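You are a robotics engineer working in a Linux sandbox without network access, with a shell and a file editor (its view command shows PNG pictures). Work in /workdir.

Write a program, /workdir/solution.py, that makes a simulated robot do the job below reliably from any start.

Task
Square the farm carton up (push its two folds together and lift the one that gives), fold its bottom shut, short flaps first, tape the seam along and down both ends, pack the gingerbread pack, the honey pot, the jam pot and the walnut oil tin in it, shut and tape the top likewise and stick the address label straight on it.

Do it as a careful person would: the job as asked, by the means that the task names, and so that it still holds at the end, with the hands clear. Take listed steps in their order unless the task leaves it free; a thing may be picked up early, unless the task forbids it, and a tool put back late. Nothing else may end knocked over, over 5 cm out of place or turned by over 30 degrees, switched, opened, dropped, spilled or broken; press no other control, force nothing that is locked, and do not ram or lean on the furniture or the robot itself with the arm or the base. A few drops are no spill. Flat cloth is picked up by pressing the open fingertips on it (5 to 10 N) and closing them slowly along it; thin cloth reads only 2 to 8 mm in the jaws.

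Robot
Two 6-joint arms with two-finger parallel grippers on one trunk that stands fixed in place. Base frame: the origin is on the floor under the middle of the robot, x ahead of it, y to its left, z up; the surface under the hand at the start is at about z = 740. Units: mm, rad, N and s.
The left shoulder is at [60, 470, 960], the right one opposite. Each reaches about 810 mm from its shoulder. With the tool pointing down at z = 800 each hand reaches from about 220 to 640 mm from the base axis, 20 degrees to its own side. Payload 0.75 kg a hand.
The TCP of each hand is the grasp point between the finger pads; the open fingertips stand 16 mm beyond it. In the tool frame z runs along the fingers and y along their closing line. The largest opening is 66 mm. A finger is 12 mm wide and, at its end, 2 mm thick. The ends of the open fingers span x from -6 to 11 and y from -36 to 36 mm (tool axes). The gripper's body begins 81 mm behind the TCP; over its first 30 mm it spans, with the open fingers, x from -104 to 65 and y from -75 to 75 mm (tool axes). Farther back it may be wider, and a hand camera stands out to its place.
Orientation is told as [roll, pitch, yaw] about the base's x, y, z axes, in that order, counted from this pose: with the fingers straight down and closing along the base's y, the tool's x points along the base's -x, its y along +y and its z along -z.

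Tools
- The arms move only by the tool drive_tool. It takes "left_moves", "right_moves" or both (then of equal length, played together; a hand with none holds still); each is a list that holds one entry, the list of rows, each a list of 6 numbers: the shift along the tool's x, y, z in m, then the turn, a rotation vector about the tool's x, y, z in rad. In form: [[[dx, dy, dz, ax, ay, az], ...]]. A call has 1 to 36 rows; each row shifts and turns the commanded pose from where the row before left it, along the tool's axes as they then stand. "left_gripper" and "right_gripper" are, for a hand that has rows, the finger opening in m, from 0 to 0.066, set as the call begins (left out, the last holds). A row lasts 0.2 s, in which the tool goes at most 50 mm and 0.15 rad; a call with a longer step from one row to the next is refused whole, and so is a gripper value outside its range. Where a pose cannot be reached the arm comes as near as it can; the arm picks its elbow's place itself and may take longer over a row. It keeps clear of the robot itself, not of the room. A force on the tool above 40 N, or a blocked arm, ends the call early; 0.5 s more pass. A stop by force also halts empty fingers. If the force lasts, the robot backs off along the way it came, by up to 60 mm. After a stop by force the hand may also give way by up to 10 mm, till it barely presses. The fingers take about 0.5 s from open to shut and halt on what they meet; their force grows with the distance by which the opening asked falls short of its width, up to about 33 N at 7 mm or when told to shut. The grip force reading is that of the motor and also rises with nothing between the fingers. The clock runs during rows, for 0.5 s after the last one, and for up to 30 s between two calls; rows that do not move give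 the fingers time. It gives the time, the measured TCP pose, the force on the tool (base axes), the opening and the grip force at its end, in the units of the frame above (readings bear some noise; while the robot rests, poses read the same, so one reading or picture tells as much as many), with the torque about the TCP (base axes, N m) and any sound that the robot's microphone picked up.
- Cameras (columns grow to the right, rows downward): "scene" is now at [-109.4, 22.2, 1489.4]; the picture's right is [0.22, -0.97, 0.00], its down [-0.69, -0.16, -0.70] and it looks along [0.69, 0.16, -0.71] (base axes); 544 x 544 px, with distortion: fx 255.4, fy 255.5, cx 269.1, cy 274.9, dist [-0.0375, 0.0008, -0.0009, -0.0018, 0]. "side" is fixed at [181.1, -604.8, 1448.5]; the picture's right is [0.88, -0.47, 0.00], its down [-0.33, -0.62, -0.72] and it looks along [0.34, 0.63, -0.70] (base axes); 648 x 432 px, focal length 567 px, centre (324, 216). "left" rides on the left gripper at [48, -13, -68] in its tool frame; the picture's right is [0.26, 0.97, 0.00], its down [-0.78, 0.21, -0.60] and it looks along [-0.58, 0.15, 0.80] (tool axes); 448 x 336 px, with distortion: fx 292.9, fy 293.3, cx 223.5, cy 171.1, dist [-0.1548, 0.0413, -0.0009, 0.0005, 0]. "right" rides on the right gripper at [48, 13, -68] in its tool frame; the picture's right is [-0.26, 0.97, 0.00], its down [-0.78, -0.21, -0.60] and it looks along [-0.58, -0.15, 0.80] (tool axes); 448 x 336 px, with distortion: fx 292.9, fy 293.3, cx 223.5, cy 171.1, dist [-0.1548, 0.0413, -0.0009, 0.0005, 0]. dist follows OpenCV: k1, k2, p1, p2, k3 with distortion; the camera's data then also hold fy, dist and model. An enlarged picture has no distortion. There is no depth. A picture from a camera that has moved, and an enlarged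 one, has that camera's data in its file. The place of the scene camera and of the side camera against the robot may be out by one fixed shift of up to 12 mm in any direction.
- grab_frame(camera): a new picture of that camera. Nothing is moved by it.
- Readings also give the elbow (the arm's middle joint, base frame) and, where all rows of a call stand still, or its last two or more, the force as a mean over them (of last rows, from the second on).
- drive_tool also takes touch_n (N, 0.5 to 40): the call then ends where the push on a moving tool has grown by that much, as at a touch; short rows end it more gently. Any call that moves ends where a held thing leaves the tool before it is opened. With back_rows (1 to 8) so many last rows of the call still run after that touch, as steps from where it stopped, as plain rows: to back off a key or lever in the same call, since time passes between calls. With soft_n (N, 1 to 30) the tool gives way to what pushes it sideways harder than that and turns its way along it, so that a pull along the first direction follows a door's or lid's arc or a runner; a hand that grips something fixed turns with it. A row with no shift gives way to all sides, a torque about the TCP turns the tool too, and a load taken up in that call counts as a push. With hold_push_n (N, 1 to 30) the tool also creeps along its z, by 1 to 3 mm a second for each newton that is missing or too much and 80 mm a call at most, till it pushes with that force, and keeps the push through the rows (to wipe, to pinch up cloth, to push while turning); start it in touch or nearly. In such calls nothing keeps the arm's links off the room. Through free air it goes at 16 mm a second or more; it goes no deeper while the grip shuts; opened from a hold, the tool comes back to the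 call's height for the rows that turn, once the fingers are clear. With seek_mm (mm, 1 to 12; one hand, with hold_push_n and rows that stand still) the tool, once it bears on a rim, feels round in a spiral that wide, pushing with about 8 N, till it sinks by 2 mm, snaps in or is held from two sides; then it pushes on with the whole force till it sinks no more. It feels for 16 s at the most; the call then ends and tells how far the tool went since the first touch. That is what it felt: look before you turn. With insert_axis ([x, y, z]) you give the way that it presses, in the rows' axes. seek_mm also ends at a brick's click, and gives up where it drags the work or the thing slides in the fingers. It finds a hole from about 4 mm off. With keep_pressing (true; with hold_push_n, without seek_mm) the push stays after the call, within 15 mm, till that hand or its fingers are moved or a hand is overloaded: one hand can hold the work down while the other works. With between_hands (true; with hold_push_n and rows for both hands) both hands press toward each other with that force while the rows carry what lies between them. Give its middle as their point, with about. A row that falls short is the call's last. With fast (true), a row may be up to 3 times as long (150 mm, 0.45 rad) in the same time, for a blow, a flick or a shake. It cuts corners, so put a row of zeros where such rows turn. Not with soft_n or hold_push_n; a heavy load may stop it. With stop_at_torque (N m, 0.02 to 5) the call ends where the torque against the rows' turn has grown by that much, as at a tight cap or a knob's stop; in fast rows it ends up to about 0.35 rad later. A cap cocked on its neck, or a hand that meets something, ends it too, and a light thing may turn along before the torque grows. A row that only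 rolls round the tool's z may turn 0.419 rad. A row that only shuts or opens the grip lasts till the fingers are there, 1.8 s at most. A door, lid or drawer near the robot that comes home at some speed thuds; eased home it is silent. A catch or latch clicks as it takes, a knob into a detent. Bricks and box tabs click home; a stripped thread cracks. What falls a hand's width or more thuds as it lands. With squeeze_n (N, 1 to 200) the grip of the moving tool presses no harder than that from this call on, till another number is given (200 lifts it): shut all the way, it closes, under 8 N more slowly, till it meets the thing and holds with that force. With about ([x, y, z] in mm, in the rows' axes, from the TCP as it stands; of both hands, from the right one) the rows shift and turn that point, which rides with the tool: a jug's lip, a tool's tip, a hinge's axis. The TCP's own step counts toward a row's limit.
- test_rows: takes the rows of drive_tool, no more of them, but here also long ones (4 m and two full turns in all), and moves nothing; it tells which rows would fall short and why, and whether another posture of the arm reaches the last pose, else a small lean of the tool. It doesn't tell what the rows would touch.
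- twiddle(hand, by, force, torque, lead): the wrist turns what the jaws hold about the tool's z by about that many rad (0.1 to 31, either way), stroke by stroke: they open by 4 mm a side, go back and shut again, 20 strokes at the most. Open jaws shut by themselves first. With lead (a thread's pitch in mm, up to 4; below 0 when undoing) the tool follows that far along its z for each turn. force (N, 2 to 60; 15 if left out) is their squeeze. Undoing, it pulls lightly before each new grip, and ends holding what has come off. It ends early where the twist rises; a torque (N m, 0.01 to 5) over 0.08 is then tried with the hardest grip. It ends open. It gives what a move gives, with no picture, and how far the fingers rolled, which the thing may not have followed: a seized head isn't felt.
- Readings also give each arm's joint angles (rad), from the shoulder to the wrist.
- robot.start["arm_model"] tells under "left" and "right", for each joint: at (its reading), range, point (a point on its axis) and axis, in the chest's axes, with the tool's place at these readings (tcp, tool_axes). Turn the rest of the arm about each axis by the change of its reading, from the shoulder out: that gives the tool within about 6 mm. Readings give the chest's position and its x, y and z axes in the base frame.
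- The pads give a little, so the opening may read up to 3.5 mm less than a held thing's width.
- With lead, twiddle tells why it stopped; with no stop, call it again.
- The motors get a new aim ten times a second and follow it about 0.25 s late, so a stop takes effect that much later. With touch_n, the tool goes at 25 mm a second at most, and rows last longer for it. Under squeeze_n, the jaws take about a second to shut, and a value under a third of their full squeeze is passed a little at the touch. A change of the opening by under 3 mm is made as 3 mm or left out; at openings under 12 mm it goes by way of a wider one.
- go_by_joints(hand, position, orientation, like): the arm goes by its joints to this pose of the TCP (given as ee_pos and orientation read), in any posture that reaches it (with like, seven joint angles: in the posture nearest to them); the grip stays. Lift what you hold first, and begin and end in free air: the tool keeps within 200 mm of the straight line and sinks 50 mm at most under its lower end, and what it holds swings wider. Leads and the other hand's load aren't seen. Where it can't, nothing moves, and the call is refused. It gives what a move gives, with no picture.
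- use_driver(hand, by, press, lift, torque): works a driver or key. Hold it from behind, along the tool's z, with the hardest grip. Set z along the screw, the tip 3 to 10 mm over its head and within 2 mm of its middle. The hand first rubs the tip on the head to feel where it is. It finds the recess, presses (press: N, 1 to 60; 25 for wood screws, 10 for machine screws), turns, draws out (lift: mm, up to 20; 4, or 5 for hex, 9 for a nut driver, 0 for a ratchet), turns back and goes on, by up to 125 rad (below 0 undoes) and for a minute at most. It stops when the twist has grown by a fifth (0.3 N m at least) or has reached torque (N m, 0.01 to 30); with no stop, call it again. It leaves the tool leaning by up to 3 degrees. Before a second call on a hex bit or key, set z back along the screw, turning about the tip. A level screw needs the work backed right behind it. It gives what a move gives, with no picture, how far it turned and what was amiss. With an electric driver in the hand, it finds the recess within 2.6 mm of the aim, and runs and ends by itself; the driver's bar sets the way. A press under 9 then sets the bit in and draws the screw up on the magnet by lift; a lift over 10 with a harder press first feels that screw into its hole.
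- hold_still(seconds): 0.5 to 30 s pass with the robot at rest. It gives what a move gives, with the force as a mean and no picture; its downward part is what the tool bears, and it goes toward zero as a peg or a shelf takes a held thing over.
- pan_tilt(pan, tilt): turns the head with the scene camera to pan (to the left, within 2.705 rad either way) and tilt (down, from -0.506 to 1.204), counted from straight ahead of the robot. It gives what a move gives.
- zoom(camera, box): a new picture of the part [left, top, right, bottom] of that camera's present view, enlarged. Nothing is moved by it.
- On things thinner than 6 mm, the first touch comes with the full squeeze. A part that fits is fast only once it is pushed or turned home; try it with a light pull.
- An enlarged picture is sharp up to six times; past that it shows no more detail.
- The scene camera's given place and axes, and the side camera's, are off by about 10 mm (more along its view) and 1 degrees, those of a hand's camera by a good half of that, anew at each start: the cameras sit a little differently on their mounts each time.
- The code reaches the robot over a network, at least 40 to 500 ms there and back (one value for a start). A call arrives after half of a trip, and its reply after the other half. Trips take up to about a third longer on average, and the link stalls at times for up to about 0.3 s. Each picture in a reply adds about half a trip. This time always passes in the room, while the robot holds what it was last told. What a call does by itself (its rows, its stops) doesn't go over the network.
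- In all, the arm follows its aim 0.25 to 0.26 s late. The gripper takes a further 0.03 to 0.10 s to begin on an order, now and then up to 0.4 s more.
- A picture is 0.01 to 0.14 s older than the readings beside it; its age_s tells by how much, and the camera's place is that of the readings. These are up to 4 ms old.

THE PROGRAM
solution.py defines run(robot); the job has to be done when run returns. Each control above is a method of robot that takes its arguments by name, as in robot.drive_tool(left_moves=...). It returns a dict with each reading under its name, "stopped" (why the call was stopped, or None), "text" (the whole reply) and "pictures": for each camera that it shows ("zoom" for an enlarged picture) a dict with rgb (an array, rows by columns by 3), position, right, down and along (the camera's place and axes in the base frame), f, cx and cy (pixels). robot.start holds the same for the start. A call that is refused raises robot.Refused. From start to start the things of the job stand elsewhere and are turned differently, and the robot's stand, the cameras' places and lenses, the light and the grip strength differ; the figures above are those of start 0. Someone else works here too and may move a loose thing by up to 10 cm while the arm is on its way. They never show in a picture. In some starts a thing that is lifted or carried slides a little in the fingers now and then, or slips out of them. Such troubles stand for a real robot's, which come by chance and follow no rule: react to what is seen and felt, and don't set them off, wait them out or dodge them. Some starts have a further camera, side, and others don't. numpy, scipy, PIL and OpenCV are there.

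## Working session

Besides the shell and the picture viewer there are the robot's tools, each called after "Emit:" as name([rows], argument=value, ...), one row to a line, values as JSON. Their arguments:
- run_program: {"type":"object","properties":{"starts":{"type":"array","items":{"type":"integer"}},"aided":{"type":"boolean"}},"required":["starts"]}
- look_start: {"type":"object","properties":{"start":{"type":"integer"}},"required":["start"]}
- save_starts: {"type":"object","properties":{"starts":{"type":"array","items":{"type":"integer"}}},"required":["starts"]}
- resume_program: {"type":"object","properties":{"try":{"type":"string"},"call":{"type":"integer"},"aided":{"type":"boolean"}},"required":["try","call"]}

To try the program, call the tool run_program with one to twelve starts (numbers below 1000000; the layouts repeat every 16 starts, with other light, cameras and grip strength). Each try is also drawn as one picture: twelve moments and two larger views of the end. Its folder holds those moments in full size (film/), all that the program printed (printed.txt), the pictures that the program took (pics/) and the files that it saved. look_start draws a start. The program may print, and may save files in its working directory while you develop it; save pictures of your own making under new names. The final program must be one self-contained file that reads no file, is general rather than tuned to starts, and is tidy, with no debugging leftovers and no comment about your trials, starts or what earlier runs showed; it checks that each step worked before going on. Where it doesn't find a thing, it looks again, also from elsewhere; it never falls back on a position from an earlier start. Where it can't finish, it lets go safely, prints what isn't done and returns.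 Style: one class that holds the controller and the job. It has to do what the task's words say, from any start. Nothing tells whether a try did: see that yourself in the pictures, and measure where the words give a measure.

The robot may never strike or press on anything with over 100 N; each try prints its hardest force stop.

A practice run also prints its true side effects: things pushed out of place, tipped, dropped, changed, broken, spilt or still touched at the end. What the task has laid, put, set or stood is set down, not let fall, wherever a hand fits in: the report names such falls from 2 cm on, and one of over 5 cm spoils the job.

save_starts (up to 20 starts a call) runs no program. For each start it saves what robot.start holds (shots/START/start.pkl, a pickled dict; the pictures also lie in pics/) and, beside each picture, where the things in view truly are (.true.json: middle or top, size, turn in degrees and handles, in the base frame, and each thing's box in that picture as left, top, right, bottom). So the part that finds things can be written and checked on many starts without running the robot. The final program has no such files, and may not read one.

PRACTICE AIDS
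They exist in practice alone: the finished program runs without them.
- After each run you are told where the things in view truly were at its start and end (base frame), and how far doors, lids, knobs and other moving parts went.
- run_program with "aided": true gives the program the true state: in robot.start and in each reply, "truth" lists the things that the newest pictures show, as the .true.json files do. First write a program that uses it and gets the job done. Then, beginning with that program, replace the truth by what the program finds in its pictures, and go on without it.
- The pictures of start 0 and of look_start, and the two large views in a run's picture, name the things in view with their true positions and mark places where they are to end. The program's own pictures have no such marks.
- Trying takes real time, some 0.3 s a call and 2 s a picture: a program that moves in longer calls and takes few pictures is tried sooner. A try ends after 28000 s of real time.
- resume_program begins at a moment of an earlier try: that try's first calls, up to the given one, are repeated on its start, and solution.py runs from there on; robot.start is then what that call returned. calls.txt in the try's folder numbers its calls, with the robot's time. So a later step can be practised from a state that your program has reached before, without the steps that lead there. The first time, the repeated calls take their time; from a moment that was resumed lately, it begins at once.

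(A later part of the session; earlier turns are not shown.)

```bash
cd /workdir; cat sol/a_head.py sol/m_control.py
```

```text
"""Squares up the farm carton, shuts and tapes it, packs it and sticks the label on.

Poses are 4 x 4 matrices in the base frame; lengths are in mm, angles in degrees, joints in rad.
"""
import itertools
from collections import namedtuple
from contextlib import suppress

import cv2
import numpy as np
from scipy.optimize import least_squares, minimize
from scipy.spatial.transform import Rotation

SIDE = {"left": 1, "right": -1}
OTHER = {"left": "right", "right": "left"}
TABLE, HOVER, CARRY, DRAG, LANDING = 740.0, 150.0, 985.0, 6, 275.0

# The arm.
UPPER_ARM, FOREARM, HAND, ELBOW_BEND = 305.9, 300.0, 199.8, 0.196
JOINT_LOW = np.array([-3.054, -1.815, 0.035, -3.054, -1.833, -3.054])
JOINT_HIGH = np.array([3.054, 1.222, 3.107, 3.054, 2.199, 3.054])
JOINT_FRICTION = np.array([5.0, 10.5, 9.0, 6.0, 6.5, 5.0]) / 1000       # rad
FRICTION_BY_TORQUE = np.array([0, 1.2, 0, 0, 0, 0]) / 1000              # rad per N m
SAG_BY_OWN_WEIGHT = np.array([0, 3.2, 1.7, 0, 0, 0]) / 1000             # rad per N m
SAG_BY_LOAD = np.array([0, 5.0, 1.5, 23.0, 9.0, 60.0]) / 1000           # rad per N m

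# How far the readings may be off: for each arm its six joints (degrees), its foot's place (mm) and tilt,
# then the scene camera's place and aim. The waist is off together with the forearm's roll.
ERROR_SPREAD = np.diag([0.25, 0.4, 0.4, 4, 1.2, 2.5, 3.5, 3.5, 1, 0.35, 0.35] * 2 + [10, 10, 15, 0.8, 0.8, 0.8])
ERROR_SPREAD[[0, 11], [3, 14]] = -1.28
ARM_ERRORS, CAMERA_ERRORS = {"left": slice(0, 11), "right": slice(11, 22)}, slice(22, 28)

# Poses (x, y, z, lean, pitch, yaw) in which a hand shows its fingertips to the scene camera.
SHOWING = ((250, 150, 870, 30, 20, 0), (430, -60, 870, 60, 0, -50), (250, 150, 870, 60, -20, -50),
           (250, 150, 1100, 60, -20, -50), (250, -60, 870, 60, -20, -50), (250, 40, 1100, 30, 0, -50),
           (250, 260, 870, 0, 20, -50), (430, 260, 1100, 60, 20, -50), (250, -60, 1100, 30, 45, 0),
           (340, 260, 870, -30, 45, -50))
USUAL_POSTURE = (0.8, 0, 2, 0, 1, 0.8)

# The carton: half length and half width between the creases, wall height, flap length.
LONG, WIDE, WALL, FLAP = 110.0, 80.0, 111.0, 80.0

# The lying tape gun: its grasp and its nose from the roller, and its weight (kg) with its place in the tool frame.
GUN_GRASP, GUN_NOSE, GUN_LOAD, GUN_TILT = (-180, 33, -8), (12, 0, -29), (0.45, (-40, 10, 30)), 10


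class Failed(Exception):
    """A step of the job could not be done."""


class Stopped(Failed):
    """A move ended early, by force or because a held thing slipped."""


def shift(x=0.0, y=0.0, z=0.0):
    pose = np.eye(4)
    pose[:3, 3] = x, y, z
    return pose


def turn(axis, degrees):
    i, j = {"x": (1, 2), "y": (2, 0), "z": (0, 1)}[axis]
    pose = np.eye(4)
    pose[i, i] = pose[j, j] = np.cos(np.radians(degrees))
    pose[j, i] = np.sin(np.radians(degrees))
    pose[i, j] = -pose[j, i]
    return pose


def place(x, y, z=TABLE, yaw=0.0):
    return shift(x, y, z) @ turn("z", yaw)


def at_height(pose, z):
    return shift(z=z - pose[2, 3]) @ pose


def yaw_of(pose):
    return np.degrees(np.arctan2(pose[1, 0], pose[0, 0]))


def wrap(degrees, period=360.0):
    return (degrees + period / 2) % period - period / 2


def sin(degrees):
    return np.sin(np.radians(degrees))


def cos(degrees):
    return np.cos(np.radians(degrees))


def apply(pose, points):
    return np.asarray(points, float) @ pose[:3, :3].T + pose[:3, 3]


def rotation_vector(pose):
    return Rotation.from_matrix(pose[:3, :3]).as_rotvec()


def blend(a, b, share):
    """The pose that lies by this share of the way from a to b."""
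    pose = shift(*(a[:3, 3] + share * (b[:3, 3] - a[:3, 3])))
    pose[:3, :3] = a[:3, :3] @ Rotation.from_rotvec(share * rotation_vector(inv(a) @ b)).as_matrix()
    return pose


inv = np.linalg.inv
DOWN = np.diag([-1.0, 1.0, -1.0, 1.0])      # fingers down, closing along y, TCP at the origin
TIP = DOWN @ shift(z=-16)                   # the same with the fingertips at the origin
GUN_ROLLER = shift(141, -50, 29)            # from the middle of the lying gun
LABEL_END = shift(-39, 0, 75)               # where the label is pinched, from the table under its middle

# The things to pack, in their order: the hand, the size, the squeeze (N), the hand's pitch and the place on the
# carton's floor. The hand is too wide to reach the far end upright, so the pack is set there on its near edge.
FLOOR, TAPE_SPOT, BOX_SPOT = 8.0, place(345, -60, TABLE, -12), place(348, 6, TABLE, -10)
GOODS = {
    "gingerbread pack": ("left", (120, 48, 42), 5, 0, shift(40, -3) @ turn("y", -20) @ shift(24) @ turn("z", 90)),
    "honey pot": ("right", (52, 52, 58), 200, 8, shift(2, 30) @ turn("z", -90)),
    "jam pot": ("right", (52, 52, 58), 200, -4, shift(2, -30) @ turn("z", -90)),
    "walnut oil tin": ("left", (48, 30, 69), 200, 25, shift(-64)),
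}


def arm_frames(hand, joints):
    """The frames after each of the six joints, and the tool pose."""
    a = np.degrees(joints) * [-SIDE[hand], 1, 1, -SIDE[hand], 1, -SIDE[hand]]
    links = (shift(60, 470 * SIDE[hand], 960), shift(),
             shift(UPPER_ARM * np.sin(ELBOW_BEND), 0, UPPER_ARM * np.cos(ELBOW_BEND)),
             shift(z=FOREARM), shift(), shift())
    frames = [np.eye(4)]
    for link, axis, angle in zip(links, "zyyzyz", a):
        frames.append(frames[-1] @ link @ turn(axis, angle))
    return np.array(frames[1:]), frames[-1] @ shift(z=HAND)


def solve_arm(hand, pose, near, margin=0.04):
    """The joint angles for a tool pose that lie nearest to `near`, or None."""
    mirror = -SIDE[hand]
    wrist = pose[:3, 3] - HAND * pose[:3, 2] - (60, 470 * SIDE[hand], 960)
    cosine = (wrist @ wrist - UPPER_ARM ** 2 - FOREARM ** 2) / (2 * UPPER_ARM * FOREARM)
    if abs(cosine) > 0.985:
        return None
    bend = np.arccos(cosine)
    lean = (np.arctan2(np.hypot(*wrist[:2]), wrist[2])
            - np.arctan2(FOREARM * np.sin(bend), UPPER_ARM + FOREARM * np.cos(bend)))
    swing = np.arctan2(wrist[1], wrist[0])
    rest = (turn("z", np.degrees(swing)) @ turn("y", np.degrees(lean + bend))).T @ pose
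    found = [np.array([mirror * swing, lean - ELBOW_BEND, bend + ELBOW_BEND,
                       mirror * np.arctan2(s * rest[1, 2], s * rest[0, 2]),
                       s * np.arccos(np.clip(rest[2, 2], -1, 1)),
                       mirror * np.arctan2(s * rest[2, 1], -s * rest[2, 0])]) for s in (1, -1)]
    found = [q for q in found if np.all(q > JOINT_LOW + margin) and np.all(q < JOINT_HIGH - margin)]
    return min(found, key=lambda q: np.abs(q - near).sum(), default=None)


def arm_errors(errors, hand):
    """The offsets of the joints, and how the whole arm is displaced."""
    errors, shoulder = errors[ARM_ERRORS[hand]], shift(60, 470 * SIDE[hand], 960)
    tilt = shoulder @ turn("x", errors[9]) @ turn("y", errors[10]) @ shift(*-shoulder[:3, 3])
    return np.radians(errors[:6]), shift(*errors[6:9]) @ tilt


def true_tool(errors, hand, joints):
    """The tool pose at these joint readings."""
    offsets, foot = arm_errors(errors, hand)
    return foot @ arm_frames(hand, joints + offsets)[1]


def true_view(errors, picture):
    """A picture of the scene camera with the pose that it was truly taken from."""
    moved, turned = np.split(errors[CAMERA_ERRORS], 2)
    pose = shift(*(picture["position"] + moved))
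    axes = np.column_stack([picture["right"], picture["down"], picture["along"]])
    pose[:3, :3] = cv2.Rodrigues(np.radians(turned))[0] @ axes
    return dict(picture, pose=pose)


def weight_torques(hand, joints, load):
    """The joint torques from the arm's own weight and from a load (kg, place in the tool frame)."""
    frames, tool = arm_frames(hand, joints)
    points = frames[:, :3, 3]
    axes = np.array([frame[:3, i] * (-SIDE[hand] if i == 2 else 1)
                     for frame, i in zip(frames, (2, 1, 1, 2, 1, 2))])

    def torques(mass, centre, carriers):
        torque = np.sum(axes * np.cross(centre - points, (0, 0, -9.81e-3 * mass)), axis=1)
        return torque * (np.arange(6) < carriers)

    own = (torques(0.79, 0.3 * points[1] + 0.7 * points[2], 2)
           + torques(0.73, 0.38 * points[2] + 0.62 * points[3], 3)
           + torques(0.85, apply(tool, (-10, 0, -105)), 6))
    return own, torques(load[0], apply(tool, load[1]), 6)


NO_LOAD = (0.0, (0, 0, 0))


class CartonPacker:
    """The controller of both arms and the job."""

    def __init__(self, robot):
        self.robot = robot
        self.reading = dict(robot.start)
        self.heard = []
        self.errors = np.zeros(len(ERROR_SPREAD))
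        self.grey = np.ones(3, np.float32)
        self.things = {"platform": place(0, 0)}
        self.load = {hand: NO_LOAD for hand in SIDE}
        self.aim, self.sent, self.joints, self.heading = {}, {}, {}, {}
        self.take_measured()

    # ---------------------------------------------------------------- moving

    def call(self, control, **arguments):
        try:
            reply = getattr(self.robot, control)(**arguments)
        except self.robot.Refused as refusal:
            self.take_measured()
            raise Stopped(f"{control} was refused: {refusal}") from refusal
        self.reading.update(reply)
        self.heard += [line for line in reply["text"].splitlines() if line.startswith("heard")]
        return reply

    def pose(self, hand):
        return true_tool(self.errors, hand, self.measured_joints(hand))

    def measured_joints(self, hand):
        return np.delete(self.reading[hand + "_joint angles"], 2)

    def width(self, hand):
        return self.reading[hand + "_width"]

    def force(self, hand):
        return np.linalg.norm(self.reading[hand + "_wrist_force"])

    def solve(self, hand, pose, near=None, margin=0.04):
        """The joint readings at which the tool truly has this pose, or None."""
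        offsets, foot = arm_errors(self.errors, hand)
        joints = solve_arm(hand, inv(foot) @ pose, offsets + (self.joints[hand] if near is None else near), margin)
        return None if joints is None else joints - offsets

    def command_for(self, hand, joints, heading):
        """The pose to command so that the soft joints, moving in `heading`, come to `joints`."""
        own, carried = weight_torques(hand, joints, self.load[hand])
        friction = JOINT_FRICTION + FRICTION_BY_TORQUE * np.abs(own + carried)
        sag = SAG_BY_OWN_WEIGHT * own + SAG_BY_LOAD * carried
        return arm_frames(hand, np.clip(joints + heading * friction - sag, JOINT_LOW, JOINT_HIGH))[1]

    def swing(self, hand, pose, near=None):
        """Goes by the joints through free air, which also makes the commanded pose known."""
        joints = self.solve(hand, pose, near)
        if joints is None:
            raise Failed(f"the {hand} hand can't reach a pose")
        heading = np.clip((joints - self.joints[hand]) / 0.05, -1, 1)
        sent = self.command_for(hand, joints, heading)
        reply = self.call("go_by_joints", hand=hand, position=sent[:3, 3].tolist(),
                          orientation=Rotation.from_matrix((sent @ DOWN)[:3, :3]).as_euler("xyz").tolist(),
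                          like=np.insert(joints, 2, 0).tolist())
        self.aim[hand], self.sent[hand], self.joints[hand], self.heading[hand] = pose, sent, joints, heading
        if reply["stopped"]:
            self.take_measured()
            raise Stopped(f"the {hand} hand met something on its way")

    def flip_wrist(self, hand, point, pose, near):
        """Goes through the straight wrist to its other posture, keeping `point` (tool frame) on its way."""
        first, last = self.joints[hand], self.solve(hand, pose, near)
        if last is None:
            raise Failed(f"the {hand} hand can't reach a pose")
        start, end = apply(self.aim[hand], point), apply(pose, point)
        path = []
        for share in np.linspace(0, 1, 21)[1:]:
            joints, goal = first + share * (last - first), start + share * (end - start)
            joints[:3] = least_squares(
                lambda arm: apply(true_tool(self.errors, hand, np.r_[arm, joints[3:]]), point) - goal, joints[:3]).x
            path.append(true_tool(self.errors, hand, joints))
        return self.move(**{hand: path}, step=45)

    def take_measured(self):
        for hand in SIDE:
            self.joints[hand], self.heading[hand] = self.measured_joints(hand), np.zeros(6)
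            self.aim[hand], self.sent[hand] = self.pose(hand), arm_frames(hand, self.joints[hand])[1]

    def sample(self, paths, step):
        """Cuts the hands' paths, which are played together, into the poses of single rows."""
        count = max(len(path) for path in paths.values())
        poses = {hand: [self.aim[hand]] for hand in paths}
        for i in range(count):
            legs = {hand: (poses[hand][-1], path[min(i, len(path) - 1)]) for hand, path in paths.items()}
            rows = max(max(np.linalg.norm(b[:3, 3] - a[:3, 3]) / step,
                           np.linalg.norm(rotation_vector(inv(a) @ b)) / np.clip(step / 120, 0, max(0.1, step / 350)))
                       for a, b in legs.values())
            rows = max(1, int(np.ceil(rows - 0.01)))
            for hand, (a, b) in legs.items():
                poses[hand] += [blend(a, b, (k + 1) / rows) for k in range(rows)]
        return {hand: samples[1:] for hand, samples in poses.items()}

    def plan_rows(self, hand, poses):
        """For each pose the state that the hand is in once it is there."""
        joints, heading, states = self.joints[hand], self.heading[hand], []
        for pose in poses:
            after = self.solve(hand, pose, joints)
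            if after is None or np.abs(after - joints).max() > 1.2:
                raise Failed(f"the {hand} hand can't reach {pose[:3, 3].round()}")
            heading = np.clip(heading + (after - joints) / 0.004, -1, 1)
            joints = after
            states.append((pose, self.command_for(hand, joints, heading), joints, heading))
        return states

    def move(self, left=None, right=None, step=30.0, grip=None, wait=0, may_stop=False, **options):
        """Moves through a pose or a list of poses, `step` mm a row. False if it was stopped."""
        paths = {hand: path if isinstance(path, list) else [path]
                 for hand, path in (("left", left), ("right", right)) if path is not None}
        states = {hand: self.plan_rows(hand, poses + poses[-1:] * wait)
                  for hand, poses in self.sample(paths, step).items()}
        rows = {hand: [] for hand in paths}
        for now in zip(*states.values()):
            legs = [(self.sent[hand], state[1]) for hand, state in zip(paths, now)]
            parts = 1 + int(max(max(np.linalg.norm(b[:3, 3] - a[:3, 3]) / 49,
                                    np.linalg.norm(rotation_vector(inv(a) @ b)) / 0.147) for a, b in legs))
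            for hand, state, (a, b) in zip(paths, now, legs):
                for k in range(parts):
                    change = inv(blend(a, b, k / parts)) @ blend(a, b, (k + 1) / parts)
                    rows[hand].append([*(change[:3, 3] / 1000).tolist(), *rotation_vector(change).tolist()])
                self.aim[hand], self.sent[hand], self.joints[hand], self.heading[hand] = state
        options.update({hand + "_gripper": opening / 1000 for hand, opening in (grip or {}).items()})
        for first in range(0, len(next(iter(rows.values()))), 36):
            reply = self.call("drive_tool", **options,
                              **{hand + "_moves": [rows[hand][first:first + 36]] for hand in paths})
            if reply["stopped"] or any("out of reach" in key for key in reply):
                self.take_measured()
                if may_stop:
                    return False
                raise Stopped(reply["stopped"] or "a pose was out of reach")
        return True

    def both(self, poses_of, **options):
        """Moves both hands; `poses_of` gives a hand's path from its side, +1 or -1."""
        return self.move(poses_of(1), poses_of(-1), **options)

    def grip(self, left=None, right=None, wait=3, **options):
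        openings = {hand: opening for hand, opening in (("left", left), ("right", right)) if opening is not None}
        return self.move(**{hand: self.aim[hand] for hand in openings}, grip=openings, wait=wait, **options)
```

View /workdir/tmp/m.png

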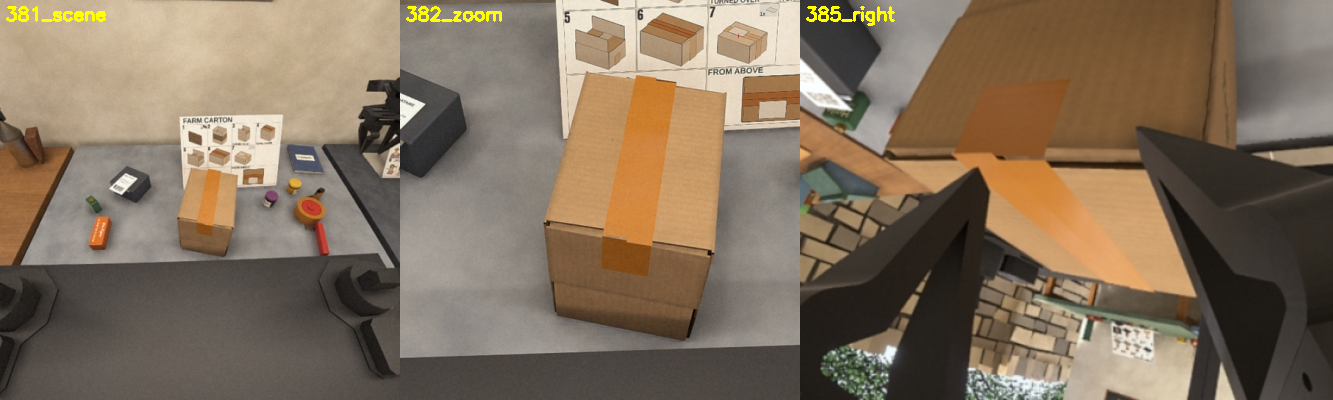

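```bash
cd /workdir; cat sol/p_square.py sol/n_watch.py sol/s_pack.py sol/t_label.py
```

```text
    # ---------------------------------------------------------------- squaring up

    def fold_pose(self, front, side, y, z, lean):
        """Shut fingers with their tips at (y, z) across the lying carton, leaning outward."""
        return front @ shift(0, y, z) @ turn("x", -side * lean) @ TIP

    def pry_open(self, front, height):
        """Pushes the two folds together and lifts the right one; False if the carton stays flat.

        The push has a lever of a few millimetres only, and only if the right fingertips bear on the
        crease itself, `height` over the table.
        """
        def left(y, z):
            return self.fold_pose(front, 1, y, z, 43)

        def right(y, z, lean=32):
            return self.fold_pose(front, -1, y, z, lean)

        def tip(hand):
            return apply(inv(front) @ self.pose(hand), (0, 0, 16))

        self.swing("left", left(122, 130), USUAL_POSTURE)
        self.swing("right", right(-288, 130), USUAL_POSTURE)
        self.move(left(115, 22), right(-282, 22), grip={"left": 0, "right": 0}, step=25)
        self.move(left(115, -4), right(-282, -4), step=5, wait=1)
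        z = level = tip("right")[2] + height
        for y in range(-282, -265, 4):
            self.move(right=right(y, z), step=4)
            z += 0.8 * np.clip(level - tip("right")[2], -2, 2)
        self.move(right=right(-261, z), step=3, wait=1)
        for y in range(-258, -213, 4):
            self.move(right=right(y, z + 20), step=4, wait=1)
            if max(self.force(hand) for hand in SIDE) > 29 or tip("right")[1] > -250:
                break
        span = np.linalg.norm(tip("left") - tip("right"))
        if span > 372:
            self.move(right=[right(y + 2, z + 38), right(-240, 60), right(-234, 84)], step=5, wait=1)
            if np.linalg.norm(tip("left") - tip("right")) < span - 8 and self.force("right") > 4:
                return True
        self.move(right=[right(-256, 25), right(-262, 6, 5), right(-284, 6, 5)], step=5)
        self.move(left(132, 60), right(-288, 60, 5), step=15)
        self.park(*SIDE)
        return False

    def overfold(self, front):
        """Raises the right fold till the carton is square, then folds it past square and back."""
        def right(angle, inward):
            radius = 2 * WIDE - inward
            return self.fold_pose(front, -1, -LONG - radius * cos(angle), 3 + radius * sin(angle), 25)

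        def left(angle):
            return self.fold_pose(front, 1, 221 * cos(angle) - LONG, 6 + 221 * sin(angle), min(60, 43 + 0.5 * angle))

        self.move(right=[right(*at) for at in ((45, 6), (55, 4), (65, 2), (75, 0), (84, 0))], step=8)
        self.move(left=[left(angle) for angle in range(4, 48, 6)], step=7, wait=1)
        self.move(left=[left(angle) for angle in range(40, 9, -6)], step=7)
        self.move(left=shift(y=2, z=-38) @ self.aim["left"], right=shift(y=22) @ self.aim["right"], step=5)
        self.move(right=[shift(y=-4, z=8) @ self.aim["right"], shift(y=-30, z=60) @ self.aim["right"]], step=5)
        self.move(left=[shift(y=10, z=12) @ self.aim["left"], shift(y=20, z=70) @ self.aim["left"],
                        shift(y=70, z=200) @ self.aim["left"]], step=20)

    def stand_up(self, before, middle, half, corner, spot, height, pitch=52.0):
        """Pinches the two upright flaps of the lying carton, `half` from `middle`, and stands it at `spot`.

        The hands come in by way of `before`. The far lower edge lies `corner` behind and below the pinch.
        The wrists can't turn the whole way; the table rights the carton in the fingers as it is set down.
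        """
        def pinch(pose, side, back=0.0):
            return pose @ shift(y=side * half) @ turn("y", -pitch) @ DOWN @ shift(z=-back)

        for hand, side in SIDE.items():
            self.swing(hand, shift(0, side * 60, 110) @ pinch(before, side, 70), (0.9, -0.5, 2.3, 0, 0.6, 0.9))
        self.both(lambda s: [shift(z=z) @ pinch(before, s, 70) for z in (90, 0)], grip={"left": 66, "right": 66}, step=25)
        self.both(lambda s: pinch(middle, s), step=14)
        self.grip(left=0, right=0)
        most, edge, way = pitch + 22, place(LANDING, spot[1, 3], TABLE - 7), []
        landed = edge @ turn("y", most) @ shift(-corner[0], 0, corner[1]) @ turn("y", -most)
        for angle in np.linspace(0, most, 8):
            height_over = corner[0] * sin(angle) + corner[1] * cos(angle) + 20 - angle / 7
            way.append(at_height(blend(middle, landed, (angle / most) ** 3), TABLE + height_over) @ turn("y", angle))
        self.both(lambda s: [pinch(pose, s) for pose in way], step=14)
        way = [edge @ turn("y", angle) @ shift(-corner[0], 0, corner[1]) @ turn("y", held - angle)
               for angle, held in np.linspace((most, most), (92, pitch - 8), 5)]
        self.both(lambda s: pinch(way[0], s), step=7)
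        self.both(lambda s: [pinch(pose, s) for pose in way], step=7, grip={"left": 0, "right": 0}, squeeze_n=5)
        self.grip(left=0, right=0, squeeze_n=200)
        way = [shift(z=18) @ way[-1]] + [spot @ shift(z=corner[0] + z) @ turn("y", pitch - 8) for z in (12, 4, -3)]
        self.both(lambda s: [pinch(pose, s) for pose in way], step=12)
        self.grip(left=50, right=50)
        self.both(lambda s: spot @ shift(5, s * half, height + 44) @ DOWN, step=15)

    def stand_bottom_up(self):
        """Stands the squared tube on its top flaps."""
        front, angle = self.carton.pose, self.carton.corner
        up, spot = 103 / sin(angle), place(326, 0)
        middle = front @ shift(-119, -up * cos(angle), 106)
        self.stand_up(middle @ shift(y=-(125 - up) * cos(angle)), middle, LONG, (255, up + 2), spot @ shift(up - WIDE),
                      2 * FLAP + WALL, 44)
        self.park(*SIDE)
        self.see_carton(posture="bottom up", pose=spot @ turn("z", -90), corner=88)

    def square_up(self):
        for height in (7.8, 7, 8.6) * 3:
            flat, along = self.make_room()
            self.note_backdrop()
            if self.pry_open(flat @ shift(along, 81), height):
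                break
        else:
            raise Failed("the flat carton doesn't give")
        self.overfold(flat @ shift(along, 81))
        self.park(*SIDE)
        self.carton = Carton("on its side", flat @ shift(y=81), 72, OPEN, 0)
        self.see_carton()

    # ---------------------------------------------------------------- the bottom

    def short_flap_tip(self, rim, side, x, pitch, y, z, lean):
        """Shut fingers at a short flap; `rim` lies in the middle of the opening, the seam along its y."""
        return rim @ shift(x, side * y, z) @ turn("y", pitch) @ turn("x", -side * lean) @ TIP

    def crease_short_flap(self, rim, hand):
        """Folds one short flap in while the other hand holds the near long flap.

        The open tube shears at a light push, so the push acts close to the held wall. The long
        flap is held leaning outward, or the short one would catch on its edge.
        """
        side, holder = SIDE[hand], OTHER[hand]

        def hold(z):
            return rim @ shift(-WIDE - 2, -side * 62) @ turn("y", -9) @ shift(z=z) @ turn("z", -side * 90) @ DOWN

        def tips(*path):
            return [self.short_flap_tip(rim, side, -61 + max(0, -at[1]), 17, *at) for at in path]

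        self.move(**{holder: hold(135), hand: tips((150, 125, 40))}, grip={holder: 50, hand: 0})
        self.move(**{holder: hold(58), hand: tips((140, 68, 40))}, step=15)
        self.grip(**{holder: 0})
        self.move(**{hand: tips((114, 68, 40), (90, 66, 38), (70, 55, 35), (56, 40, 32), (47, 23, 28), (44, 2, 26),
                                (46, -14, 24), (50, -26, 22))}, step=9, wait=1)
        self.move(**{hand: tips((46, 10, 26), (60, 58, 30), (130, 125, 30))}, step=14)
        self.grip(**{holder: 50})
        self.move(**{holder: hold(135)}, step=20)

    def lock_short_flaps(self, rim, far):
        """Folds both short flaps past level, and the far long flap, now at `far`, over them.

        A long flap jams on short flaps that have sprung back, so the right hand keeps both down
        with its open fingers meanwhile. Afterwards the long flap keeps them down by itself.
        """
        def left(y, z):
            return self.short_flap_tip(rim, 1, 10, -8, y, z, 40)

        def right(y, z, lean, opening=44, x=10):
            """The outer fingertip is at (y, z)."""
            return self.short_flap_tip(rim, -1, x, -8, y, z, lean) @ shift(y=opening / 2 + 2)

        def corner(angle, back=0.0):
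            return (rim @ shift(WIDE + 1, 0, 3) @ turn("y", -angle) @ shift(0, LONG - 6, 60)
                    @ turn("x", -72) @ turn("z", 90) @ DOWN @ shift(z=-back))

        self.move(left(130, 125), right(120, 125, 30), grip={"left": 0, "right": 44})
        self.move([left(90, 62), left(70, 28), left(64, 0), left(66, -17)],
                  [right(85, 62, 24), right(62, 30, 18), right(54, 0, 12), right(52, -32, 0)], step=9)
        self.move(right=right(30, -32, 0, x=-4), step=8)
        self.move(right=right(35, -32, 0, 66, -4), grip={"right": 66}, wait=2)
        self.move(left=[left(75, 10), left(170, 110)], step=15)
        self.move(left=corner(far, 70), grip={"left": 56})
        self.move(left=corner(far), step=14)
        self.grip(left=0)
        self.move(left=[corner(angle) for angle in np.linspace(far, 48, 12)], step=9)
        self.move(right=right(2, -28, 0, 0, -10), grip={"right": 0}, wait=1)
        self.move(right=[right(2, 20, 8, 0, -12), right(15, 95, 25, 0, -8), right(160, 130, 25, 0)], step=14)
        self.move(left=[corner(angle) for angle in range(54, 83, 7)], step=9, wait=2)
        self.move(left=[corner(angle) for angle in range(73, 44, -7)], step=12)
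        self.grip(left=30)
        self.move(left=corner(45, 70), step=14)

    def turn_by_flap(self, box, spot):
        """Carries the standing carton by its near long flap, so that the seam runs away from the robot."""
        def hold(pose, z):
            return pose @ shift(20, -WIDE - 2, z) @ turn("y", 16) @ DOWN

        self.move(right=hold(box, 305), grip={"right": 50})
        self.move(right=hold(box, 243), step=15)
        self.grip(right=0)
        self.move(right=[hold(blend(box, spot, k / 10), 258) for k in range(11)] + [hold(spot, 243)], step=14)

    def flap_pose(self, top, side, x, angle, radius, gap=0.0, lean=38.0, pitch=0.0):
        """Shut fingers outside a long flap that is folded in by `angle`. Flatter, they would dig into the card."""
        y = WIDE - radius * sin(angle) + gap * cos(angle)
        return (top @ shift(x, side * y, radius * cos(angle) + gap * sin(angle)) @ turn("y", pitch)
                @ turn("x", -side * lean) @ TIP)

    def shut_long_flaps(self, top):
        """Shuts the left flap while the right hand still has the right one, then that one too."""
        def tips(side, *path):
            return [self.flap_pose(top, side, -60 - 20 * side, *at, pitch=5 - 15 * side) for at in path]

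        self.move(left=tips(1, (30, 110, 60)), grip={"left": 0})
        self.move(left=tips(1, (35, 58, 20)), step=20)
        self.move(left=tips(1, (50, 56, 4), (70, 54, 2), (90, 52, 0), (90, 52, -14)), step=9)
        self.grip(right=50)
        self.move(right=shift(z=75) @ self.aim["right"], step=20)
        self.move(right=tips(-1, (0, 115, 45)), grip={"right": 0})
        self.move(right=tips(-1, (0, 58, 30)), step=20)
        self.move(right=tips(-1, (0, 58, 8), (20, 58, 8), (40, 58, 6), (55, 55, 4), (70, 50, 2), (90, 44, -7)), step=9)
        self.hold_seam(top)

    def seam_pose(self, top, z, opening=56, lean=0.0, pitch=28.0):
        """The left hand's outer fingertip on the left flap; upright and open, the other one is on the right flap."""
        return (top @ shift(-80, 28, z) @ turn("y", -pitch) @ turn("x", -lean) @ TIP @ shift(y=-opening / 2))

    def hold_seam(self, top):
        """The left hand rights itself and opens, so that it keeps both long flaps down; the right hand leaves."""
        self.move(left=self.seam_pose(top, -4, 0, 22, 20), step=9)
        for opening in (19, 38, 56):
            self.move(left=self.seam_pose(top, -4, opening, 22, 20), grip={"left": opening})
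        self.move(left=[self.seam_pose(top, -4), self.seam_pose(top, -8)], step=9)
        self.move(right=[shift(z=30) @ self.aim["right"], shift(y=-100, z=100) @ self.aim["right"]])

    def shut_bottom(self):
        """Shuts the bottom of the standing tube; the left hand then keeps it shut."""
        def rim():
            return self.carton.pose @ turn("z", 90) @ shift(z=188)

        for hand, flaps in (("right", (0, 0, 60, 0)), ("left", (0, 0, 57, 57))):
            for each, side in SIDE.items():
                self.swing(each, place(300, side * 200, 1100) @ DOWN, USUAL_POSTURE)
            self.crease_short_flap(rim(), hand)
            self.park(*SIDE)
            self.see_carton(flaps=flaps)
        for each, side in SIDE.items():
            self.swing(each, place(300, side * 200, 1100) @ DOWN, USUAL_POSTURE)
        self.lock_short_flaps(rim(), 0)
        self.swing("left", place(300, 260, 1100) @ DOWN)
        self.turn_by_flap(self.see_carton(flaps=(39, 0, 85, 85), corner=89), TAPE_SPOT)
        self.shut_long_flaps(self.see_carton(pose=TAPE_SPOT) @ shift(z=192))
        self.see_carton(flaps=SHUT)

    def evidence(self, picture, *colours):
        """Evidence for these colours; none from the arms, the things on the table or the backdrop."""
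        rows, columns = np.indices(picture["rgb"].shape[:2])
        pixels = project(self.backdrop, on_level(picture, np.dstack([columns, rows]), TABLE))
        hidden = sample(self.backdrop["alike"], pixels) > 0
        for hand in SIDE:
            offsets, foot = arm_errors(self.errors, hand)
            frames, tool = arm_frames(hand, self.measured_joints(hand) + offsets)
            arm = paint(picture, np.concatenate([apply(foot @ tool, HAND_COVER), apply(foot @ frames[3], FOREARM_COVER)]))
            hidden |= (arm > 0) & coloured(picture, "grey")
        for name, pose in self.obstacles("poster", "platform", "label").items():
            thing = paint(picture, apply(pose, shape(*(block(*part) for part in BULK[name]))))
            hidden |= (cv2.dilate(thing, np.ones((7, 7))) > 0) & coloured(picture, *colours)
        own = cv2.medianBlur(np.uint8(coloured(picture, *colours)), 3) > 0
        return evidence_for(picture, own) * ~hidden

    def see_carton(self, **changes):
        """The carton's place, fitted from how it was and the changes that are expected."""
        carton = self.carton._replace(**changes)
        for radius, reach in ((250, 0), (400, 80)):
            picture = self.look(carton_parts(carton).mean((0, 1)), radius)
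            evidence = self.evidence(picture, "card", "shaded card", "tape")
            starts = [shift(x, y) @ carton.pose for x in {-reach, 0, reach} for y in {-reach, 0, reach}]
            carton = max((fit_carton(picture, evidence, carton._replace(pose=pose)) for pose in starts),
                         key=lambda fit: fit.match)
            if carton.match > 0.96:
                self.carton = carton
                return carton.pose
        raise Failed(f"the carton isn't seen {carton.posture}")

    def see_gun(self):
        """Finds how the gun lies in the hand."""
        picture = self.look(apply(self.pose("right") @ inv(self.gun_grip), (-140, 20, 0)), 200)
        self.gun_grip, match = fit_gun(picture, self.evidence(picture, "red", "tape"), self.pose("right"), self.gun_grip)
        if match < 0.3:
            raise Failed("the tape gun isn't seen in the hand")

    def upper_face(self):
        return self.carton.pose @ shift(z=192 if self.carton.posture == "bottom up" else 113)

    # ---------------------------------------------------------------- turning over and packing

    def tip_over(self, box, spot):
        """Takes the carton between the fingertips of both hands and lays it on its far end at `spot`.

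        It hangs a little short of the quarter turn, so that the flaps land first and it is laid down over them.
        """
        def tips(middle, side, roll, gap=0.0):
            return middle @ turn("y", roll - 20) @ shift(y=side * (WIDE + 4 + gap)) @ turn("x", -side * 52) @ TIP

        first, last = box @ shift(-28, 0, 135), spot @ shift(0, 0, 144)
        for hand, side in SIDE.items():
            self.swing(hand, shift(z=130) @ tips(first, side, 15, 70), (0.7, 0.3, 2.1, 1.45, 0.6, -0.5))
        self.both(lambda s: tips(first, s, 0, 25), grip={"left": 0, "right": 0}, step=22)
        self.both(lambda s: tips(first, s, 0), step=6)
        way = [(shift(-back, 0, lift) @ blend(first, last, min(1, roll / 60)), roll) for back, lift, roll in
               ((0, 0, 0), (0, 0, 0), (0, 30, 3), (10, 65, 20), (25, 78, 40), (45, 75, 60), (55, 55, 75),
                (45, 32, 75), (22, 17, 75), (0, 0, 75))]
        self.both(lambda s: [tips(middle, s, roll) for middle, roll in way], step=14, wait=1,
                  between_hands=True, hold_push_n=10)
        self.both(lambda s: tips(last, s, 75, 35), step=8)
        self.both(lambda s: shift(z=110) @ tips(last, s, 30, 80))

    def turn_upright(self, lying, spot):
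        """Takes the carton, lying on its end, by the long top flaps and stands it on its taped bottom."""
        middle = lying @ shift(-113, 0, 114)
        self.stand_up(middle, middle, WIDE + 2, (169, 116), spot, WALL + FLAP)

    def splay_long_flaps(self, box):
        """Bends both long flaps outward till they lie level. They spring back half way and leave room for a hand."""
        def inner_tip(side, angle, radius, gap=0.0):
            y, z = WIDE + radius * sin(angle) - gap * cos(angle), WALL + 3 + radius * cos(angle) + gap * sin(angle)
            return box @ shift(0, side * (y + 34), z) @ TIP

        for hand, side in SIDE.items():
            self.swing(hand, inner_tip(side, 0, 125, 14), USUAL_POSTURE)
        self.both(lambda s: inner_tip(s, 0, 58, 14), grip={"left": 66, "right": 66}, step=18)
        self.both(lambda s: [inner_tip(s, angle, 58) for angle in range(0, 101, 10)], step=9, wait=1)
        self.both(lambda s: [inner_tip(s, *at) for at in ((70, 60), (45, 62, 8), (20, 130))], step=16)

    def way_in(self, name, box):
        """The hand's poses beside the carton, over it, and where it sets the thing down inside."""
        hand, _, _, pitch, spot = GOODS[name]
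        grasp = box @ shift(z=FLOOR) @ spot @ self.holds(name, [pitch])[0]
        side, (x, y, z) = SIDE[hand], grasp[:3, 3]
        return [shift(x, y + side * out, CARRY) @ turn("x", -side * 14) @ shift(-x, -y, -z) @ grasp
                for out in (230, 15)] + [grasp]

    def packing_holds(self, name, pose, box, room=5):
        """The holds by which a thing can be brought from `pose` into the carton, the best first."""
        way = self.way_in(name, box)
        holds = [(self.grasp_room(name, pose @ hold), hold) for hold in self.holds(name, [GOODS[name][3]])]
        holds.sort(key=lambda pair: 10 * np.linalg.norm(rotation_vector(inv(pose @ pair[1]) @ way[0])) - min(20, pair[0]))
        return [hold for free, hold in holds
                if free > room and self.can_follow(GOODS[name][0], [pose @ hold, at_height(pose @ hold, CARRY)] + way)]

    def pack(self, name, box):
        """Brings a thing in over the long flap on its side, sets it down and leaves the same way."""
        hand, (beside, above, grasp) = GOODS[name][0], self.way_in(name, box)
        self.pick(name, lambda pose: self.packing_holds(name, pose, box)[0])
        self.move(**{hand: [at_height(self.aim[hand], CARRY), beside, above]})
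        self.move(**{hand: shift(z=105) @ grasp}, step=16)
        self.set_down(hand, grasp)
        clear = grasp @ shift(z=-26)
        self.move(**{hand: [clear, shift(z=70) @ clear, above, beside]}, step=20)
        del self.things[name]

    # ---------------------------------------------------------------- the top

    def shut_top(self, top):
        """Folds the short flaps in, traps both with the right hand's open fingers, and shuts the long ones."""
        rim = top @ turn("z", 90) @ shift(z=-4)

        def left(y, z):
            return self.short_flap_tip(rim, 1, 25, 0, y, z, 40) @ turn("z", 180)

        def right(y, z, opening=44):
            """The far fingertip is at (y, z)."""
            return rim @ shift(-40, opening / 2 + 2 - y, z) @ turn("y", -max(0, z) / 6) @ turn("z", 180) @ TIP

        def long_flap(side, *path):
            return [self.flap_pose(top, side, -55 - 20 * side, *at, pitch=12 - 8 * side) for at in path]

        self.swing("left", left(150, 125))
        self.swing("right", right(134, 125))
        self.move(left(140, 68), right(134, 68), grip={"left": 0, "right": 44}, step=12)
        self.move([left(*at) for at in ((114, 68), (90, 66), (70, 52), (62, 30), (62, 2), (66, -15))],
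                  [right(*at) for at in ((114, 68), (90, 64), (70, 52), (58, 30), (54, 0), (50, -27))], step=9)
        self.move(right=right(30, -29), step=8)
        self.move(right=right(35, -29, 66), grip={"right": 66}, wait=2)
        self.move(left=[left(75, 10), left(140, 110)], step=15)
        self.move(left=long_flap(1, (-45, 150, 10)))
        self.move(left=long_flap(1, (-70, 90, 0), (-72, 62, 0)), step=14)
        self.move(left=long_flap(1, *((angle, 58, 4) for angle in (-50, -30, -10, 10, 30, 45))), step=9)
        self.move(right=right(2, -24, 0), grip={"right": 0}, wait=1)
        self.move(right=shift(y=-15, z=130) @ self.aim["right"], step=16)
        self.move(left=long_flap(1, (55, 56, 4), (70, 54, 2), (90, 52, 0), (90, 52, -14)), step=9)
        self.swing("right", long_flap(-1, (-45, 150, 10))[0])
        self.move(right=long_flap(-1, (-70, 90, 0), (-72, 62, 0)), step=14)
        self.move(right=long_flap(-1, *((angle, 58, 6) for angle in (-50, -30, -10, 10, 30)),
                                  (55, 55, 4), (70, 50, 2), (90, 44, -7)), step=9)
        self.hold_seam(top)

    # ---------------------------------------------------------------- the label

    def label_tips(self, pinch, x, z, tilt=30.0):
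        """The left hand, nearly level and closing up and down, with its fingertips at (x, z) from the pinch."""
        return pinch @ shift(x, 0, z) @ turn("y", tilt - 90) @ turn("z", 90) @ TIP

    def peeling(self, label, askew, tilt):
        """The hand's way to the label's end that stands out over the feeder, and away with it."""
        return [self.label_tips(label @ LABEL_END @ turn("z", askew), *at, tilt)
                for at in ((-35, 80), (-23, 0), (0, 0), (-1, 6), (-18, 32), (-45, 85))]

    def plan_label(self, label):
        """How far askew and how steeply to pinch the label, and how far the carton has to give way for that."""
        def cost(plan):
            askew, tilt, aside = plan
            way = self.peeling(label, askew, tilt)
            points = swept(way, hand_points(24))
            room = gap(points, dict(self.obstacles(*LOOKS), carton=shift(y=-aside) @ self.carton.pose))
            return (1000 * (not self.can_follow("left", way)) + 30 * max(0, 20 - room)
                    + abs(askew + 15) + 2 * tilt + aside / 3 + 30 * (aside > 0))

        return min(itertools.product(range(-45, 6, 10), (30, 38, 46, 52), range(0, 141, 35)), key=cost)

    def push_aside(self, by):
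        """Slides the packed carton to the right."""
        def tips(y, z=55):
            return self.carton.pose @ shift(0, WIDE + 4, z) @ place(0, y, 0, -yaw_of(self.carton.pose)) @ turn("x", -38) @ TIP

        self.swing("left", tips(30, 200), USUAL_POSTURE)
        self.move(left=tips(20), grip={"left": 0}, step=20)
        self.move(left=tips(-by - 6), step=8, wait=1)
        self.move(left=[tips(30 - by), tips(50 - by, 200)], step=20)
        self.park("left")
        self.see_carton(pose=shift(y=-by) @ self.carton.pose)

    def take_label(self, way):
        self.swing("left", way[0], USUAL_POSTURE)
        self.move(left=way[1], grip={"left": 24}, step=20)
        self.move(left=way[2], step=8, wait=1)
        self.grip(left=0)
        self.move(left=way[3:5], step=6)
        self.move(left=way[5], step=12)

    def lay_label(self, spot, askew):
        """Touches the label's free end down first, lays it along and presses it on with the right hand."""
        def tips(*at):
            return self.label_tips(spot @ shift(LABEL_END[0, 3] + 6) @ turn("z", askew), *at)

        def dab(x, y, z):
            return spot @ shift(x, y, z) @ turn("x", 25) @ turn("z", -90) @ TIP

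        self.flip_wrist("left", (0, 0, 16), tips(16, 105), None)
        self.move(left=tips(16, 56), step=8)
        self.move(left=[tips(7, 40), tips(2, 24), tips(0, 9, 33)], step=5, wait=1)
        self.swing("right", dab(30, -6, 90), USUAL_POSTURE)
        self.move(right=dab(30, 0, 15), grip={"right": 0})
        self.move(right=dab(30, 0, -7), step=5, wait=1)
        self.grip(left=16)
        self.move(left=[tips(-16, 12, 34), tips(-40, 28, 34)], step=6)
        self.move(left=tips(-55, 75))
        self.swing("left", place(300, 330, 1050) @ DOWN, USUAL_POSTURE)
        self.move(right=dab(30, 0, 14), step=12)
        for x, y in ((0, 0), (-38, 0), (-38, 21), (0, 21), (38, 21), (38, -21), (0, -21), (-38, -21)):
            self.move(right=[dab(x, y, 14), dab(x, y, 5), dab(x, y, -6)], step=9, wait=1)
            self.move(right=dab(x, y, 14), step=12)
        self.move(right=dab(0, -80, 120))
        self.park(*SIDE)
```

Emit:
resume_program(try="107_start14", call=201, aided=true)

```text
start 14: the program ran to its end; ended at 446 s after 41 calls; force stops 0; side effects: none; picture: runs/109_start14/film.png
truly, at the start (base frame, mm): farm carton middle [473.0, -89.0, 742.0], turned -88.0 degrees; gingerbread pack middle [352.0, 246.0, 761.0], turned -10.0 degrees; farm carton inside top [424.0, -91.0, 823.0], turned -88.0 degrees; honey pot middle [360.0, -451.0, 769.0], turned -60.0 degrees; jam pot middle [452.0, -417.0, 769.0], turned -36.0 degrees; walnut oil tin middle [383.0, 86.0, 774.0], turned -2.0 degrees; address label middle [634.0, 120.0, 815.0], turned -64.0 degrees; farm carton left bottom flap middle [380.0, -63.0, 748.0], turned to 0.0 degrees (shut 90.0, open 0.0); farm carton front bottom flap middle [377.0, -93.0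, 742.0], turned to 0.0 degrees (shut 90.0, open 0.0); farm carton left wall middle [472.0, -59.0, 748.0], turned to 2.0 degrees (shut 90.0, open 0.0); farm carton back bottom flap middle [384.0, -253.0, 751.0], turned to 0.0 degrees (shut 90.0, open 0.0); farm carton back wall middle [480.0, -249.0, 751.0], turned to 178.0 degrees (shut 90.0, open 0.0); farm carton left top flap middle [565.0, -55.0, 748.0], turned to 0.0 degrees (shut 90.0, open 0.0); farm carton front top flap middle [570.0, -85.0, 742.0], turned to 0.0 degrees (shut 90.0, open 0.0); farm carton back top flap middle [576.0, -245.0, 751.0], turned to 0.0 degrees (shut 90.0, open 0.0); label feeder middle [663.0, 134.0, 777.0], turned -64.0 degrees
truly, at the end (base frame, mm): farm carton middle [333.0, -144.0, 876.0], turned -11.0 degrees; gingerbread pack middle [351.0, 308.0, 761.0], turned 0.0 degrees; farm carton inside top [349.0, -64.0, 926.0], turned -11.0 degrees; honey pot middle [360.0, -451.0, 769.0], turned -60.0 degrees; jam pot middle [452.0, -417.0, 769.0], turned -36.0 degrees; walnut oil tin middle [352.0, 383.0, 774.0], turned 1.0 degrees; address label middle [634.0, 120.0, 815.0], turned -64.0 degrees; farm carton front bottom flap middle [341.0, -104.0, 932.0], turned to 90.1 degrees (shut 90.0, open 0.0); red tape gun middle [543.0, -607.0, 769.0], turned -6.0 degrees; farm carton right bottom flap middle [422.0, -77.0, 928.0], turned to 90.0 degrees (shut 90.0, open 0.0)
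truly, parts that move: farm carton left bottom flap turns from 90 (shut) to 0 (open) degrees: 0 at the start, -0.5 to 115.9 on the way, 90 at the end; farm carton front bottom flap turns from 90 (shut) to 0 (open) degrees: 0 at the start, -9.2 to 90.3 on the way, 90.1 at the end; farm carton left wall turns from 90 (shut) to 0 (open) degrees: 2 at the start, 2 to 130.4 on the way, 87.6 at the end; farm carton back bottom flap turns from 90 (shut) to 0 (open) degrees: 0 at the start, -11.5 to 90.3 on the way, 90.3 at the end; farm carton back wall turns from 90 (shut) to 0 (open) degrees: 178 at the start, 49.6 to 178 on the way, 92.4 at the end; farm carton left top flap turns from 90 (shut) to 0 (open) degrees: 0 at the start, 0 to 0 on the way, -0 at the end; farm carton front top flap turns from 90 (shut) to 0 (open) degrees: 0 at the start, -1.3 to 9.6 on the way, 3 at the end; farm carton back top flap turns from 90 (shut) to 0 (open) degrees: 0 at the start, -0.6 to 17 on the way, 2.3 at the end
    gun (-185,33,-7) (0,2,0) (-3,0,2)
    wall True    tape lies True
== taped 235 214:r 215:rr 216:rr 221:r 222:rr 223:rr 224:snap
     fb=90 rb=90 ('(333,-144,876)', -11.0, 90)
```

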